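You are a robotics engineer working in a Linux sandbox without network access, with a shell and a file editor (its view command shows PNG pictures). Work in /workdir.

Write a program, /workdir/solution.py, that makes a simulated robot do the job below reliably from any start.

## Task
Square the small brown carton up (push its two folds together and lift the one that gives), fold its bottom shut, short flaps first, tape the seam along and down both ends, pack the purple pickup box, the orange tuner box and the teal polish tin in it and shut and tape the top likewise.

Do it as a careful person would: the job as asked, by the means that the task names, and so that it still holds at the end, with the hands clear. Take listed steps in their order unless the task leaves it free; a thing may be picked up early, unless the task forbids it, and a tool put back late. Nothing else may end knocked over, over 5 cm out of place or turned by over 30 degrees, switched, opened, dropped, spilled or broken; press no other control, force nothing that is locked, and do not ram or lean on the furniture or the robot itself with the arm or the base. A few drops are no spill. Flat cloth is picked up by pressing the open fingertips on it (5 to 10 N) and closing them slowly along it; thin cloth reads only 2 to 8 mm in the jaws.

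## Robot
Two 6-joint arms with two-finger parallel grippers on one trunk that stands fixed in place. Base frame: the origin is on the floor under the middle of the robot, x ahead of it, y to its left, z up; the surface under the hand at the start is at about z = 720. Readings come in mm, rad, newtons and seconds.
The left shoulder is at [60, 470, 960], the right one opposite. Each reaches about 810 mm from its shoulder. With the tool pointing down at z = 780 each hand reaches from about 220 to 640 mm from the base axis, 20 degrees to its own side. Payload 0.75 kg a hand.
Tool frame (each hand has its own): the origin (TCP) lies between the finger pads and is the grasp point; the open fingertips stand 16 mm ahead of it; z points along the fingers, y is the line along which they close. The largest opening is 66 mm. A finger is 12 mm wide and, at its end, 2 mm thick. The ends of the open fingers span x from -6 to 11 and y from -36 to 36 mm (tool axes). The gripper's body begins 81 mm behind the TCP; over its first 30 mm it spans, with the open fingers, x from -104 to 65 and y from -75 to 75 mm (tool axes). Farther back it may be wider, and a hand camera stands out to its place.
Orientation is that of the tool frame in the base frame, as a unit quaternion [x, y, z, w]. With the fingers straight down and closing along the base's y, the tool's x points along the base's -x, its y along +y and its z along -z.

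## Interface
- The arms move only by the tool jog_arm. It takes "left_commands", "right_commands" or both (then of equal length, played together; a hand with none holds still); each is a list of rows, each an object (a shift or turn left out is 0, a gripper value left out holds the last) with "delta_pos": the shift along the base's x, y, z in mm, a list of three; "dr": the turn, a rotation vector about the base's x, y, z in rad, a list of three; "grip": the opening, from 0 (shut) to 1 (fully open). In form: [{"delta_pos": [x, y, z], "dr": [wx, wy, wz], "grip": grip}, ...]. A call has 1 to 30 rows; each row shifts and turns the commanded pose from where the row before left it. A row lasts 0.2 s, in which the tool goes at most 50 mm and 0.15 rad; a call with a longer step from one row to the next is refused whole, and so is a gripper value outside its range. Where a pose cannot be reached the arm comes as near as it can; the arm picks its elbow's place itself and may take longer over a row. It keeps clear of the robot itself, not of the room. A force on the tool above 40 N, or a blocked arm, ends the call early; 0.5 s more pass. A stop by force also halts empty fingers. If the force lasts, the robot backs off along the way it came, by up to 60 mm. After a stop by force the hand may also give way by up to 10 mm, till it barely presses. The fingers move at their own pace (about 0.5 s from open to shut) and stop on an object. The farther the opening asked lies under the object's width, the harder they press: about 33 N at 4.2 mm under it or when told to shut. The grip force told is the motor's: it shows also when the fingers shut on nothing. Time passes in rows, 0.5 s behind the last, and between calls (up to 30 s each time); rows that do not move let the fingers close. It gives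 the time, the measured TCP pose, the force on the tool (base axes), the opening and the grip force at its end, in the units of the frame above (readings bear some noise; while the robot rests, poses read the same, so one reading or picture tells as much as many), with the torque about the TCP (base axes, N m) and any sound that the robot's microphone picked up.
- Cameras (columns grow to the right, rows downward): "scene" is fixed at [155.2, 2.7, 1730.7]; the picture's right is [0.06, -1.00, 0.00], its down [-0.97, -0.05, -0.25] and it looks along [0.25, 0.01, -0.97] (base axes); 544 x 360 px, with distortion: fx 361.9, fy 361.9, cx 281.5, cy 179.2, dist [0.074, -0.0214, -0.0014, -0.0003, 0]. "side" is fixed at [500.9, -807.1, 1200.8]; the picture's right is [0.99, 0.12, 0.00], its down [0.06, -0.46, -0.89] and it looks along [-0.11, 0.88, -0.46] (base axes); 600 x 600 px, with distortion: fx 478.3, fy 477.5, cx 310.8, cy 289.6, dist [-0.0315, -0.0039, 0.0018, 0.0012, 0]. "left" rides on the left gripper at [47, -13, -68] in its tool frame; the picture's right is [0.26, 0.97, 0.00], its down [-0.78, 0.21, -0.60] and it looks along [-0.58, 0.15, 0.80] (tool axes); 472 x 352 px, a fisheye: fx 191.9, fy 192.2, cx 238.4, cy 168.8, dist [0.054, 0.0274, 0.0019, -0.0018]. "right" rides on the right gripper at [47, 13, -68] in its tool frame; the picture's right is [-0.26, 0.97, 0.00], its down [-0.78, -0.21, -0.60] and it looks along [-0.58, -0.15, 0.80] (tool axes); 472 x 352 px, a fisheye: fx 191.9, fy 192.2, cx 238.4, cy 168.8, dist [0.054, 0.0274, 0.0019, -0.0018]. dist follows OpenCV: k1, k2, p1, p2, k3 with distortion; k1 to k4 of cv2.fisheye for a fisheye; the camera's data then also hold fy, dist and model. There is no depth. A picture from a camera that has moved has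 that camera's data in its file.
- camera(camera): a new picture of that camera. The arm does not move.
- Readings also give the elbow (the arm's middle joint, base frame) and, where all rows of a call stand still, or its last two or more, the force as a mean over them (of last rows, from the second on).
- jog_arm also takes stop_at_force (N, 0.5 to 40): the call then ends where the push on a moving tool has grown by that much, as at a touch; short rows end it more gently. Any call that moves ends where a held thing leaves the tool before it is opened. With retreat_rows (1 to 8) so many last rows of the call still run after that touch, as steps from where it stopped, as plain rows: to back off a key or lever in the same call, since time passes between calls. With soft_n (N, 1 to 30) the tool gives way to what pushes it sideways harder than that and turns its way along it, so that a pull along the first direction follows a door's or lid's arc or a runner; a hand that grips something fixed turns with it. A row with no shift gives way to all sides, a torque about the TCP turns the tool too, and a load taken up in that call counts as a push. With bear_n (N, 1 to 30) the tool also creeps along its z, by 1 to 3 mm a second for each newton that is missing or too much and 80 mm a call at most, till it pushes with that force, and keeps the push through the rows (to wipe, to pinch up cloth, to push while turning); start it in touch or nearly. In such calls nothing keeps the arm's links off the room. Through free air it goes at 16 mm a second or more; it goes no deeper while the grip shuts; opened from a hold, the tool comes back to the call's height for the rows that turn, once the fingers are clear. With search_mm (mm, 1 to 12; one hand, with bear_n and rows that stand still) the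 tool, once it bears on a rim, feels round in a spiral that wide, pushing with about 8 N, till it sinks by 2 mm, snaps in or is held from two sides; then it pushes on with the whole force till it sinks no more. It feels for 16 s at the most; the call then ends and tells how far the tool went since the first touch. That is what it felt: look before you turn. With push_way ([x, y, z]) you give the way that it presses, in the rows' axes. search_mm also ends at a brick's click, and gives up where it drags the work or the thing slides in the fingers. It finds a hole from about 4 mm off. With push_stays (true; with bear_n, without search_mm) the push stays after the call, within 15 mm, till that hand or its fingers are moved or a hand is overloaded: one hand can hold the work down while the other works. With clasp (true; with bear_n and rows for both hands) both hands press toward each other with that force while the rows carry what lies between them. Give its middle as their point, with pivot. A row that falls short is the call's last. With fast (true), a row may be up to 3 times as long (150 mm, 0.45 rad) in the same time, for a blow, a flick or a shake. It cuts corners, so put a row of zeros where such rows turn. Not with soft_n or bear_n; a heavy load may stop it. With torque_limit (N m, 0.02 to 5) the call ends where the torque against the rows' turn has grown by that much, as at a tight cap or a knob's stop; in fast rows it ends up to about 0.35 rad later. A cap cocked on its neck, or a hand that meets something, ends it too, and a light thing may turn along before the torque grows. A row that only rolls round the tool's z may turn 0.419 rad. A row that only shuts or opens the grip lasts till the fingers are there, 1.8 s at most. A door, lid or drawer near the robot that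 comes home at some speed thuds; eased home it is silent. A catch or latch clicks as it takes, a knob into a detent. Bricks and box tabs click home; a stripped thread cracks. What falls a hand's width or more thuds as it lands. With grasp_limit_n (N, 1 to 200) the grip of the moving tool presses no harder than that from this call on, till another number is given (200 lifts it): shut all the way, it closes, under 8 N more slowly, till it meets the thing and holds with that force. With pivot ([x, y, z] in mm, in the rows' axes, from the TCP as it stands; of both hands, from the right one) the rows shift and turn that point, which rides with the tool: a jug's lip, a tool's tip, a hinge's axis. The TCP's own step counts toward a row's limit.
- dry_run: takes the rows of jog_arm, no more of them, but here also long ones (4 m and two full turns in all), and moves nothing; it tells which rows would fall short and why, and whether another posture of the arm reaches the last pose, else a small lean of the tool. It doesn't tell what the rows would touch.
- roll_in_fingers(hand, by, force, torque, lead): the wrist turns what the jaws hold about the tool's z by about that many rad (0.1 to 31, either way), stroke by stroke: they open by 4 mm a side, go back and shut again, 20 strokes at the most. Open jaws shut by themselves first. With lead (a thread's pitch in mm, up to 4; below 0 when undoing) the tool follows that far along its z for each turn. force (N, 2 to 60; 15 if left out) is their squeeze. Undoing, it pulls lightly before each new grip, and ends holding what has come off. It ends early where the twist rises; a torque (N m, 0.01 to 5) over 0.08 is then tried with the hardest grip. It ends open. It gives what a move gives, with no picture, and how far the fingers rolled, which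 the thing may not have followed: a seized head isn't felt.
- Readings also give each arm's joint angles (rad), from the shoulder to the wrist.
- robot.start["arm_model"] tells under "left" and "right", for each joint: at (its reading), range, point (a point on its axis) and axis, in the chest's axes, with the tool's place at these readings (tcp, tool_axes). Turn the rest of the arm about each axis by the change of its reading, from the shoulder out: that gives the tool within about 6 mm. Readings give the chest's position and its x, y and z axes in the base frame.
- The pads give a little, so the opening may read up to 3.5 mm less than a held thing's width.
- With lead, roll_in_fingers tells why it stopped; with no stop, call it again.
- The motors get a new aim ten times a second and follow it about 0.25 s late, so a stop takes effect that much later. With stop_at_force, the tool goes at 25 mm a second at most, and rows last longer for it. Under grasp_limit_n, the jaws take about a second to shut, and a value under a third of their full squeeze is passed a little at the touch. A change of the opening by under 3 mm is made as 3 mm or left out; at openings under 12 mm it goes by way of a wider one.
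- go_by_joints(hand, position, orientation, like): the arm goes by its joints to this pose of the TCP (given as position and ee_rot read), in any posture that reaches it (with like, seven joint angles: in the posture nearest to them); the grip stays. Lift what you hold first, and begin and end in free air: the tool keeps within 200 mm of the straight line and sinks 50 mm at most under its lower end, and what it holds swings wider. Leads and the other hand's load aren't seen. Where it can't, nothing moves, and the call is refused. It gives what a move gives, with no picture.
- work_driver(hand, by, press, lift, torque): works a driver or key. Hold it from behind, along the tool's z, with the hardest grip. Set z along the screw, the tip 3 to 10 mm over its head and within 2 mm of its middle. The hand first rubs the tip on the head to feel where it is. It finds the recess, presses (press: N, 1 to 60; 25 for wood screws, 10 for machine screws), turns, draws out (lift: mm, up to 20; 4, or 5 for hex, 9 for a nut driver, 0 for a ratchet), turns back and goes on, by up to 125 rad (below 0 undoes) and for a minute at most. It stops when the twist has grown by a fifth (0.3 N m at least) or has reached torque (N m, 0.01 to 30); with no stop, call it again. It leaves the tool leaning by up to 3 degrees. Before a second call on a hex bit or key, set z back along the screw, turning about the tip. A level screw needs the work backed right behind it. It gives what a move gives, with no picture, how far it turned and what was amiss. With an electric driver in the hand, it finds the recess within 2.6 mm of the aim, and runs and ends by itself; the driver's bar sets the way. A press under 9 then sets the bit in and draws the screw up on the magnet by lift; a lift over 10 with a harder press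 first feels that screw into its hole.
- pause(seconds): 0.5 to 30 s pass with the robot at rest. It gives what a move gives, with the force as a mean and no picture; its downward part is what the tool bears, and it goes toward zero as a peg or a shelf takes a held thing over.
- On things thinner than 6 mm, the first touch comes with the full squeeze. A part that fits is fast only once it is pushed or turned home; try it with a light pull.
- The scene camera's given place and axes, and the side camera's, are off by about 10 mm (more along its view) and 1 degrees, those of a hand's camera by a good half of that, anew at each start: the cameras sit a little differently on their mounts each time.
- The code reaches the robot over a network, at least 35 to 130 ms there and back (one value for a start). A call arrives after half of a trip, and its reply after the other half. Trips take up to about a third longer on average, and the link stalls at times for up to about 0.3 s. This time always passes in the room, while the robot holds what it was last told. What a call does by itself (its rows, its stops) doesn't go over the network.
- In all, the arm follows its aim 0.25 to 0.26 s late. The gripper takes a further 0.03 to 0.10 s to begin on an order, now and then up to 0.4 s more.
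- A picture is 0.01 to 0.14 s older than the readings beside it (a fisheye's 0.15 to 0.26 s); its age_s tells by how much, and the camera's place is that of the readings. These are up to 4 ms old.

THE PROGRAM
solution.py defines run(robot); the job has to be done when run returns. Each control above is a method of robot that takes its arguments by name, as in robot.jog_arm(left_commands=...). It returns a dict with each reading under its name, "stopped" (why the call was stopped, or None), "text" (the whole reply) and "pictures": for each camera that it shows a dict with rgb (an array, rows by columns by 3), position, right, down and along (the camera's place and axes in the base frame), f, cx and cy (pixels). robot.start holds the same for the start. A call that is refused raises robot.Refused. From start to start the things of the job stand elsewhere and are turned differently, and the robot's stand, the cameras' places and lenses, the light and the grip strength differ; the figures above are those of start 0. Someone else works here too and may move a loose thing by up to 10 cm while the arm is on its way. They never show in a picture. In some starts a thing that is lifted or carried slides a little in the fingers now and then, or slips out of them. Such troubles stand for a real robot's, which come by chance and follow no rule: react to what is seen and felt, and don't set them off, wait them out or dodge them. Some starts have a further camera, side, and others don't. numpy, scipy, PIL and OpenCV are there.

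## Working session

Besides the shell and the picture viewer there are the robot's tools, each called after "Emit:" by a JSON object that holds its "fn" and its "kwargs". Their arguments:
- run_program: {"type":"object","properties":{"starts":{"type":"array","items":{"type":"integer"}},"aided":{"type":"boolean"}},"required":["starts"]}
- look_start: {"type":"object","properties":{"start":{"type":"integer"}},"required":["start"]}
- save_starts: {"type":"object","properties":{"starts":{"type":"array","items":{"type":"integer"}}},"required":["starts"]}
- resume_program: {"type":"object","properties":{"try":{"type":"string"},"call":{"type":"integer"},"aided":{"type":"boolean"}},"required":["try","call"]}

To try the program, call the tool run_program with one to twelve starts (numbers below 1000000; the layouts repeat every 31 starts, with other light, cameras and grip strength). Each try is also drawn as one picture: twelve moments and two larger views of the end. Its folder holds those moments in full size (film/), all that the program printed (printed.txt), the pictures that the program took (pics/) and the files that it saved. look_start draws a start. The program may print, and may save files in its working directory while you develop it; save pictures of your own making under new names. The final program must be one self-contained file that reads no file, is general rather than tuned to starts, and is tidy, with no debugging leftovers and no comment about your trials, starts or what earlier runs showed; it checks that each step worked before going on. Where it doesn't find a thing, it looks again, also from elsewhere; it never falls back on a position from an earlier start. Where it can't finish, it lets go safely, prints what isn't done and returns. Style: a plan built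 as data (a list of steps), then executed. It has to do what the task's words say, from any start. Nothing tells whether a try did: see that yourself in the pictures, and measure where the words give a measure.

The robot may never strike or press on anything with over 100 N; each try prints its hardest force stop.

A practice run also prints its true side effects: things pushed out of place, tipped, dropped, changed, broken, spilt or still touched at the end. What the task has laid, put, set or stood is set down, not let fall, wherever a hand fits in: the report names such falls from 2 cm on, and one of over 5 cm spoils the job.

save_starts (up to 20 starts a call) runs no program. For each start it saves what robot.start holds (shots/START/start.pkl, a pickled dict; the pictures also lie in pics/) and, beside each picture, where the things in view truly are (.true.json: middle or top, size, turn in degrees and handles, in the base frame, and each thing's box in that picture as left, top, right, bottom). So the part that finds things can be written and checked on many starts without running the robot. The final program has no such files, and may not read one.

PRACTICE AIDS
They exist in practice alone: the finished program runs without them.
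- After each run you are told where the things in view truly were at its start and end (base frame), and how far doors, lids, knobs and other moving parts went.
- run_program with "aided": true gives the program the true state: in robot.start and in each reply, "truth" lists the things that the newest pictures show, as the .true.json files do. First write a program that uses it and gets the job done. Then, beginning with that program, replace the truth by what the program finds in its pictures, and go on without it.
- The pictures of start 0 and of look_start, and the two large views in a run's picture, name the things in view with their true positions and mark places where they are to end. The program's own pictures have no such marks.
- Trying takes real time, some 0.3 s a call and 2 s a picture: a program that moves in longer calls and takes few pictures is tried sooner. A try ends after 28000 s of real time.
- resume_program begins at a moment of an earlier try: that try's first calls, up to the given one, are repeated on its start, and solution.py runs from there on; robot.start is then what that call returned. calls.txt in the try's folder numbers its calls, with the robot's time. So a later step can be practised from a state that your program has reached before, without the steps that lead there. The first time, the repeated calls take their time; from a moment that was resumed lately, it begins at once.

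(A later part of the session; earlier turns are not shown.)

View /workdir/view/m.png

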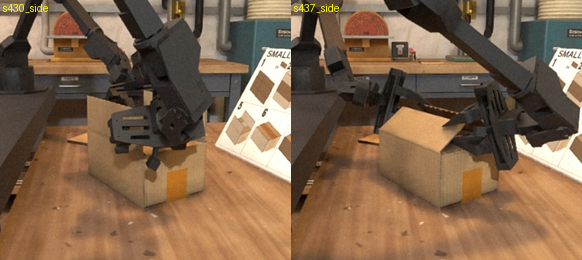

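```bash
cd /workdir && ls && wc -l dev/*.py
```

```text
__pycache__
b.sh
build.sh
dev
pics
runs
shots
solution.py
start0
tools
view
   38 dev/aid.py
   34 dev/cam.py
    3 dev/e.py
  192 dev/lib.py
   11 dev/model.py
  225 dev/steps.py
  503 total
```

```bash
cd /workdir && cat dev/lib.py dev/cam.py dev/model.py dev/aid.py
```

```text
import numpy as np, cv2, pickle, time, re
from scipy.spatial.transform import Rotation as Rot
np.set_printoptions(precision=1, suppress=True, linewidth=200)
X, Y, Z = np.eye(3)
def print(*a):
    import builtins
    with open('log.txt', 'a') as f: builtins.print(*a, file=f)
def unit(v):
    v = np.asarray(v, float); return v / np.linalg.norm(v)
def turn(axis, deg):
    return Rot.from_rotvec(unit(axis) * np.radians(deg)).as_matrix()
def rotvec(R):
    return Rot.from_matrix(R).as_rotvec()
def frame(z, y):
    z = unit(z); y = unit(np.asarray(y, float) - z * np.dot(y, z))
    return np.column_stack([np.cross(y, z), y, z])
def frame_x(z, x):
    z = unit(z); x = unit(np.asarray(x, float) - z * np.dot(x, z))
    return np.column_stack([x, np.cross(z, x), z])
DOWN = frame(-Z, Y)
def V(*a): return np.array(a, float)
def aim(az, tilt, roll=0):
    """Tool tilted from straight down toward the azimuth az, rolled about its own z."""
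    return turn(Z, az) @ turn(Y, -tilt) @ DOWN @ turn(Z, roll)
def sind(a): return np.sin(np.radians(a))
def cosd(a): return np.cos(np.radians(a))
UP, FORE, WR, OFF = 305.9, 300.0, 199.8, 0.1965
LO = V(-3.0, -1.76, 0.09, -3.0, -1.78, -3.0); HI = V(3.0, 1.168, 3.05, 3.0, 2.145, 3.0)
def wrap(a): return (a + np.pi) % (2 * np.pi) - np.pi
def ik(side, p, R, q0=None):
    """side +1 left, -1 right. Joint angles nearest to q0, and the margin to the limits (rad)."""
    w = p - R[:, 2] * WR - V(60, 470 * side, 960)
    az = np.arctan2(w[1], w[0]); r = np.hypot(w[0], w[1]); d = np.hypot(r, w[2])
    c = (d * d - UP * UP - FORE * FORE) / (2 * UP * FORE); e = np.arccos(np.clip(c, -1, 1))
    q2 = np.arctan2(r, w[2]) - np.arctan2(FORE * np.sin(e), UP + FORE * np.cos(e)) - OFF; q3 = e + OFF
    n = V(-np.sin(az), np.cos(az), 0); a = q2 + q3; f = V(np.cos(az) * np.sin(a), np.sin(az) * np.sin(a), np.cos(a))
    M = np.column_stack([np.cross(n, f), n, f]).T @ R
    b = np.arccos(np.clip(M[2, 2], -1, 1)); u = np.arctan2(M[1, 2], M[0, 2]); v = np.arctan2(M[2, 1], -M[2, 0])
    s = -side; sols = [V(s * az, q2, q3, s * u, b, s * v), V(s * az, q2, q3, s * wrap(u + np.pi), -b, s * wrap(v + np.pi))]
    if q0 is None: q = sols[0]
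    else:
        sols = [q0 + wrap(q - q0) for q in sols]; q = min(sols, key=lambda q: np.abs(q - q0).sum())
    return q, min((q - LO).min(), (HI - q).min(), (600 - d) / 100)

class Hand:
    def __init__(s, name): s.name = name; s.side = 1 if name == 'left' else -1
    def read(s, r):
        n = s.name
        s.p = np.array(r[n + '_position'], float); s.R = Rot.from_quat(r[n + '_ee_rot']).as_matrix()
        s.f = np.array(r[n + '_ft_force'], float); s.m = np.array(r[n + '_moment'], float)
        s.open = r[n + '_opening']; s.q = np.array(r[n + '_joint angles'])[[0, 1, 3, 4, 5, 6]]; s.gf = r[n + '_gripper_force']
    def sync(s): s.cp, s.cR = s.p.copy(), s.R.copy()

class Bot:
    def __init__(s, robot, resume=None):
        s.robot = robot; s.L, s.R = Hand('left'), Hand('right'); s.truth = {}; s.n = 0; s.k = 0
        s.take(robot.start); s.L.sync(); s.R.sync(); s.hist = {}; s.mem = {}; s.strict = True
        if resume:
            import glob, os
            s.n = resume[1]; f = glob.glob('/workdir/runs/%03d_*/state.pkl' % resume[0])
            if f:
                s.hist = {k: v for k, v in pickle.load(open(f[0], 'rb')).items() if k <= s.n}
                st = pickle.loads(s.hist[s.n])
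                for h in (s.L, s.R): h.__dict__.update(st[h.name])
                s.truth = {**st['truth'], **{k: dict(t, n=s.n) for k, t in s.truth.items()}}; s.mem = st['mem']
    def keep(s):
        s.hist[s.n] = pickle.dumps({'left': s.L.__dict__, 'right': s.R.__dict__, 'truth': s.truth, 'mem': s.mem})
    def done(s):
        s.keep(); pickle.dump(s.hist, open('state.pkl', 'wb'))
    def take(s, r):
        s.r = r
        if 'left_position' in r: s.L.read(r); s.R.read(r)
        for t in r.get('truth') or []: s.truth[t['name'].replace('small brown ', '')] = dict(t, n=s.n)
        return r
    def call(s, name, **k):
        s.keep(); s.n += 1
        return s.take(getattr(s.robot, name)(**k))
    def snap(s, *cams):
        out = []
        for c in cams:
            p = s.call('camera', camera=c)['pictures'][c]; out.append(p)
            cv2.imwrite('s%03d_%s.png' % (s.n, c), p['rgb'][..., ::-1])
            pickle.dump((p, s.truth, {h.name: (h.p, h.R, h.q, h.open) for h in (s.L, s.R)}), open('s%03d_%s.pkl' % (s.n, c), 'wb'))
        return out
    def go(s, L=None, R=None, v=30, w=0.12, **opts):
        """L, R: waypoint or list of waypoints (p, R[, grip]); None keeps."""
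        paths = {h: (p if isinstance(p, list) else [p]) for h, p in ((s.L, L), (s.R, R)) if p is not None}
        rows = {h: [] for h in paths}; poses = {h: [] for h in paths}
        at = {h: (h.cp, h.cR) for h in paths}
        for i in range(max(map(len, paths.values()))):
            seg = {}
            for h, path in paths.items():
                wp = path[min(i, len(path) - 1)]
                p = at[h][0] if wp[0] is None else np.array(wp[0], float); Rm = at[h][1] if wp[1] is None else wp[1]
                seg[h] = (p - at[h][0], rotvec(Rm @ at[h][1].T), wp[2] if len(wp) > 2 else None)
            n = max(1, *[int(np.ceil(max(np.linalg.norm(d) / v, np.linalg.norm(a) / w) - 1e-6)) for d, a, _ in seg.values()])
            for h, (d, a, g) in seg.items():
                for k in range(n):
                    row = {'delta_pos': (d / n).tolist(), 'dr': (a / n).tolist()}
                    if g is not None: row['grip'] = float(g)
                    rows[h].append(row)
                    at[h] = (at[h][0] + d / n, Rot.from_rotvec(a / n).as_matrix() @ at[h][1]); poses[h].append(at[h])
        for h in rows:
            q = h.q; worst = (9, None); jump = 0
            for p, Rm in poses[h]:
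                q1, m = ik(h.side, p, Rm, q); jump = max(jump, np.abs(q1 - q).max()); q = q1
                if m < worst[0]: worst = (m, q, p)
            if worst[0] < 0 or jump > 0.6: print('   ? ik', h.name, 'margin %.2f jump %.2f' % (worst[0], jump), np.degrees(worst[1]), worst[2])
        N = len(next(iter(rows.values())))
        for i in range(0, N, 30):
            r = s.call('jog_arm', **{h.name + '_commands': rows[h][i:i + 30] for h in rows}, **opts)
            short = re.search(r'out of reach[^\n]*?row (\d+)', r['text']); cut = re.search(r'row (\d+)', r['stopped'] or '') or short
            for h in rows: h.cp, h.cR = poses[h][i + int(cut[1]) - 1 if cut else min(i + 30, N) - 1]
            extra = [l for l in r['text'].split('\n') if l and not l.startswith(('clock', 'left_', 'right_', 'chest', 'left joints', 'right joints', 'stops so far', 'stopped in'))]
            if extra or r['stopped'] and 'as was asked' not in r['stopped']: print('   !', s.n, r['stopped'], extra)
            for h in rows:
                if r['stopped'] or h.name + ' hand out of reach' in r['text']: h.sync()
                elif 'bear_n' in opts:
                    way = unit(opts['push_way']) if 'push_way' in opts else h.R[:, 2]
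                    h.cp = h.cp + way * ((lean(h, h.p, h.R, -h.f)[0] - h.cp) @ way)
            if cut: r['stopped'] = r['stopped'] or 'out of reach'
            if r['stopped'] and 'as was asked' not in r['stopped'] and s.strict: raise RuntimeError(r['stopped'])
            if cut: break
        return r
    def reach(s, h, path, grip=None):
        """Through free air to the first pose of the path, in a posture from which the wrist can follow the rest."""
        here = ease(h.side, [(h.cp, h.cR)] + path, h.q); score, q = posture(h.side, path)
        if here < min(0.15, score - 0.03):
            p, R = path[0][:2]; print('   by joints', np.degrees(q).round(), round(here, 2), round(score, 2))
            s.call('go_by_joints', hand=h.name, position=p.tolist(), orientation=Rot.from_matrix(R).as_quat().tolist(), like=np.insert(q, 2, 0).tolist()); h.cp, h.cR = p.copy(), R
        return s.go(**{h.name[0].upper(): (path[0][0], path[0][1], grip)})
    def swing(s, h, path, **k):
        score, q = posture(h.side, path); q0, _ = ik(h.side, h.cp, h.cR, h.q); n = int(np.abs(q - q0).max() / 0.1) + 2
        way = [axes(h.side, q0 + (q - q0) * f)[2:] for f in np.linspace(0, 1, n)[1:]]; print('   swing', np.degrees(q0).round(), np.degrees(q).round(), round(score, 2))
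        return s.go(**{h.name[0].upper(): way + [path[0][:2]]}, v=25, w=0.12, **k)
    def to(s, L=None, R=None, tol=1.5, tries=4, **k):
        """Go, carrying the present command offset, then correct by the readings."""
        goals = {h: g for h, g in ((s.L, L), (s.R, R)) if g is not None}
        for i in range(tries):
            cmd = {}
            for h, g in goals.items():
                off = h.cp - h.p if i else np.zeros(3)
                if i == 0 or np.linalg.norm(g[0] - h.p) > tol: cmd[h.name[0].upper()] = (g[0] + np.clip(off, -15, 15),) + tuple(g[1:])
            if not cmd: break
            r = s.go(**cmd, **k)
            if r['stopped']: break
    def show(s, tag='', hands='lr'):
        print(s.n, tag, ' | '.join('%s p%s e%s a%s f%s o%.1f' % (h.name[0], h.p.round(), h.p - h.cp, np.degrees(rotvec(h.R @ h.cR.T)).round(), h.f, h.open) for h in (s.L, s.R) if h.name[0] in hands))
    def carton(s):
        out = []
        for k, t in sorted(s.truth.items()):
            if k == 'carton': out.append('C%s y%s t%s' % (V(*t['centre']).astype(int), t['yaw'], t['tilt']))
            elif k.startswith('carton') and 'now' in t: out.append(''.join(w[0] if w != 'back' else 'k' for w in k.split()[1:]) + '=%g' % t['now'])
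        return ' '.join(out)

def run(robot):
    b = Bot(robot, globals().get('RESUME'))
    try: main(b)
    except Exception:
        import traceback; print(traceback.format_exc()[-250:]); b.snap('side', 'scene')
    finally: b.done()
def axes(side, q):
    """Joint axes and points on them, and the TCP pose, at the joint angles q."""
    s = -side; az = s * q[0]; n = V(-np.sin(az), np.cos(az), 0); sh = V(60, 470 * side, 960)
    def along(a): return V(np.cos(az) * np.sin(a), np.sin(az) * np.sin(a), np.cos(a))
    el = sh + UP * along(q[1] + OFF); f = along(q[1] + q[2]); w = el + FORE * f
    A = np.column_stack([np.cross(n, f), n, f]) @ turn(Z, np.degrees(s * q[3])); B = A @ turn(Y, np.degrees(q[4])); R = B @ turn(Z, np.degrees(s * q[5]))
    return [s * Z, n, n, s * f, A[:, 1], s * B[:, 2]], [sh, sh, el, w, w, w], w + WR * R[:, 2], R
def jac(side, q):
    ax, pt, p, R = axes(side, q)
    return np.array([np.r_[np.cross(a, p - o), a] for a, o in zip(ax, pt)]).T
STIFF = V(75, 265, 227, 40, 120, 11) * 1000
def lean(h, p, R, F, at=None):
    """The command under which the hand rests at (p, R) while it exerts the force F at the point at."""
    q, _ = ik(h.side, p, R, h.q); M = np.zeros(3) if at is None else np.cross(at - p, F)
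    _, _, p0, R0 = axes(h.side, q); _, _, p1, R1 = axes(h.side, q + jac(h.side, q).T @ np.r_[F, M] / STIFF)
    return p + p1 - p0, R1 @ R0.T @ R

def between(path, v=25, w=0.1):
    yield path[0][:2]
    for (p0, R0, *_), (p1, R1, *_) in zip(path, path[1:]):
        a = rotvec(R1 @ R0.T); n = int(max(np.linalg.norm(p1 - p0) / v, np.linalg.norm(a) / w)) + 1
        for f in np.arange(1, n + 1) / n: yield p0 + (p1 - p0) * f, Rot.from_rotvec(a * f).as_matrix() @ R0
def ease(side, path, q):
    """How well the arm follows the path from the posture q: the least room to a joint's end, or to a wild swing of the wrist."""
    worst = 9
    for p, R in between(path):
        q1, room = ik(side, p, R, q); worst = min(worst, room, 0.7 - np.abs(q1 - q).max()); q = q1
    return worst
def posture(side, path):
    q, _ = ik(side, *path[0][:2]); flipped = V(*q[:3], wrap(q[3] + np.pi), -q[4], wrap(q[5] + np.pi))
    return max(((ease(side, path, k), k) for k in (q, flipped)), key=lambda e: e[0])
class Cam:
    def __init__(s, pic):
        s.rgb = pic['rgb']; s.p = np.array(pic['position'], float)
        u, _, vt = np.linalg.svd(np.column_stack([pic['right'], pic['down'], pic['along']])); s.R = u @ vt
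        s.f = np.array([pic['f'], pic.get('fy', pic['f'])]); s.c = np.array([pic['cx'], pic['cy']])
        s.k = np.array(pic.get('dist', np.zeros(5)), float); s.fish = pic.get('model') == 'fisheye'
    def px(s, P):
        q = (np.asarray(P, float) - s.p) @ s.R; k = s.k
        if s.fish:
            r = np.hypot(q[..., 0], q[..., 1]) + 1e-9; t = np.arctan2(r, q[..., 2]); t2 = np.minimum(t * t, 3.0)
            d = q[..., :2] * (t * (1 + t2 * (k[0] + t2 * (k[1] + t2 * (k[2] + t2 * k[3])))) / r)[..., None]
        else:
            z = np.maximum(q[..., 2], 1e-3); x, y = q[..., 0] / z, q[..., 1] / z; r2 = np.minimum(x * x + y * y, 2.0)
            g = 1 + r2 * (k[0] + r2 * (k[1] + r2 * k[4]))
            d = np.stack([x * g + 2 * k[2] * x * y + k[3] * (r2 + 2 * x * x), y * g + k[2] * (r2 + 2 * y * y) + 2 * k[3] * x * y], -1)
        return d * s.f + s.c
    def ray(s, uv):
        d = (np.asarray(uv, float) - s.c) / s.f; k = s.k
        if s.fish:
            td = np.linalg.norm(d, axis=-1) + 1e-9; t = td.copy()
            for _ in range(20): t2 = t * t; t = t + 0.6 * (td - t * (1 + t2 * (k[0] + t2 * (k[1] + t2 * (k[2] + t2 * k[3])))))
            q = np.concatenate([d * (np.sin(t) / td)[..., None], np.cos(t)[..., None]], -1)
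        else:
            x, y = d[..., 0], d[..., 1]
            for _ in range(10):
                r2 = x * x + y * y; g = 1 + r2 * (k[0] + r2 * (k[1] + r2 * k[4]))
                x, y = (d[..., 0] - 2 * k[2] * x * y - k[3] * (r2 + 2 * x * x)) / g, (d[..., 1] - k[2] * (r2 + 2 * y * y) - 2 * k[3] * x * y) / g
            q = np.stack([x, y, np.ones_like(x)], -1); q /= np.linalg.norm(q, axis=-1, keepdims=True)
        return q @ s.R.T
    def on_plane(s, uv, z):
        d = s.ray(uv); return s.p + d * ((z - s.p[2]) / d[..., 2])[..., None]
    def sample(s, P, img=None):
        uv = s.px(P).astype(np.float32)
        return cv2.remap(s.rgb if img is None else img, uv[..., 0], uv[..., 1], cv2.INTER_LINEAR)
LONG, SHORT, DEEP, FLAP, CARD = 210.0, 140.0, 101.0, 70.0, 3.5
TABLE = 720.0
def heading(az): return V(cosd(az), sind(az), 0)
def azimuth(v): return np.degrees(np.arctan2(v[1], v[0]))
class Carton:
    """Middle c; axes R (along the front wall, front to back, to the bottom end); th, the angle at its folds."""
    def __init__(s, c, R, th): s.c, s.R, s.th = np.array(c, float), R, th
    @property
    def g(s): return s.R @ V(cosd(s.th), sind(s.th), 0)
    def at(s, i, j, k=0): return s.c + s.R[:, 0] * i * LONG / 2 + s.g * j * SHORT / 2 + s.R[:, 2] * k
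    def __repr__(s): return 'Carton(%s d%.0f e3%s th%.1f)' % (s.c.round(), azimuth(s.R[:, 0]), (s.R[:, 2] * 100).round(), s.th)
from scipy.optimize import least_squares
ROLLER = V(142.5, -51.5, 0)
def gun_true(b, guess=None):
    t = b.truth['red tape gun']; c = V(*t['centre']); hv = V(*t['handles'][0]) - c
    def res(r):
        R = Rot.from_rotvec(r).as_matrix(); u = R[:, 0]
        ext = np.abs(R[2]) @ V(307, 125, 58)
        return np.r_[R @ V(-93.8, -18.2, 0) - hv, np.degrees(np.arccos(np.clip(R[2, 2], -1, 1))) - t['tilt'],
                     2 * np.hypot(u[0], u[1]) * np.degrees(wrap(np.arctan2(u[1], u[0]) - np.radians(t['yaw']))), (ext - np.diff(t['foot_top_z'])) / 2]
    gs = [rotvec(guess)] if guess is not None else Rot.random(20, random_state=1).as_rotvec()
    r = min((least_squares(res, g) for g in gs), key=lambda r: r.cost)
    return c, Rot.from_rotvec(r.x).as_matrix()
def gun_in_hand(b):
    c, R = gun_true(b); h = b.R
    return h.R.T @ (c + R @ ROLLER - h.p), h.R.T @ R
def gun_R(travel, lean):
    u = -(Z * cosd(lean) + travel * sind(lean)); w = -(travel * cosd(lean) - Z * sind(lean))
    return np.column_stack([u, w, np.cross(u, w)])
def gun_report(b, tag, travel):
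    c, R = gun_true(b); o, G = gun_in_hand(b)
    print('   gun', tag, 'roller', c + R @ ROLLER, 'lean %.0f' % np.degrees(np.arctan2(-R[:, 0] @ travel, -R[2, 0])), 'n', (R[:, 2] * 100).round(), 'in hand', o.round(), 'u', (G[:, 0] * 100).round(), 'M', np.round(b.R.m * 100))
def true_carton(b):
    T = {k[7:]: t for k, t in b.truth.items() if k.startswith('carton ') and 'pivot' in t}
    n = max(t.get('n', 0) for t in T.values()); T = {k: t for k, t in T.items() if t.get('n', 0) == n}
    th = [180 - t['now'] if k == 'back wall' else t['now'] for k, t in T.items() if k.endswith('wall')]
    m = Carton(V(0, 0, 0), np.eye(3), th[0] if th else b.mem.get('th', 90)); b.mem['th'] = m.th; A, B = [], []; g = m.g; o = np.cross(g, Z)
    for k, t in T.items():
        w = k.split()
        if w[1] == 'wall': p, ax = m.at(*{'right': (1, -1), 'back': (1, 1), 'left': (-1, 1)}[w[0]]), Z
        else:
            e = 1 if w[1] == 'bottom' else -1
            p, ax = {'front': (m.at(0, -1, e * 50.5) - Y * 1.7, -X), 'back': (m.at(0, 1, e * 50.5) + Y * 1.7, X), 'right': (m.at(1, 0, e * 47) + o * 1.7, -g), 'left': (m.at(-1, 0, e * 47) - o * 1.7, g)}[w[0]]; ax = ax * e
        A += [p - ax * 30, p + ax * 30]; B += [V(*t['pivot']) - V(*t['axis']) * 30, V(*t['pivot']) + V(*t['axis']) * 30]
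    A, B = np.array(A), np.array(B); R = Rot.align_vectors(B - B.mean(0), A - A.mean(0))[0].as_matrix()
    return Carton(B.mean(0) - R @ A.mean(0), R, m.th)
def flaps(b): return ' '.join(''.join(w[0] if w != 'back' else 'k' for w in k.split()[1:3]) + '=%.0f' % t['now'] for k, t in sorted(b.truth.items()) if k.endswith('flap') and abs(t['now']) > 1)
def sh(b, tag='', hands='lr'):
    print(b.n, tag, ' | '.join('%s p%s e%s f%s o%.0f' % (h.name[0], h.p.round(), (h.p - h.cp).round(), h.f.round(), h.open) for h in (b.L, b.R) if h.name[0] in hands), true_carton(b), flaps(b))
```

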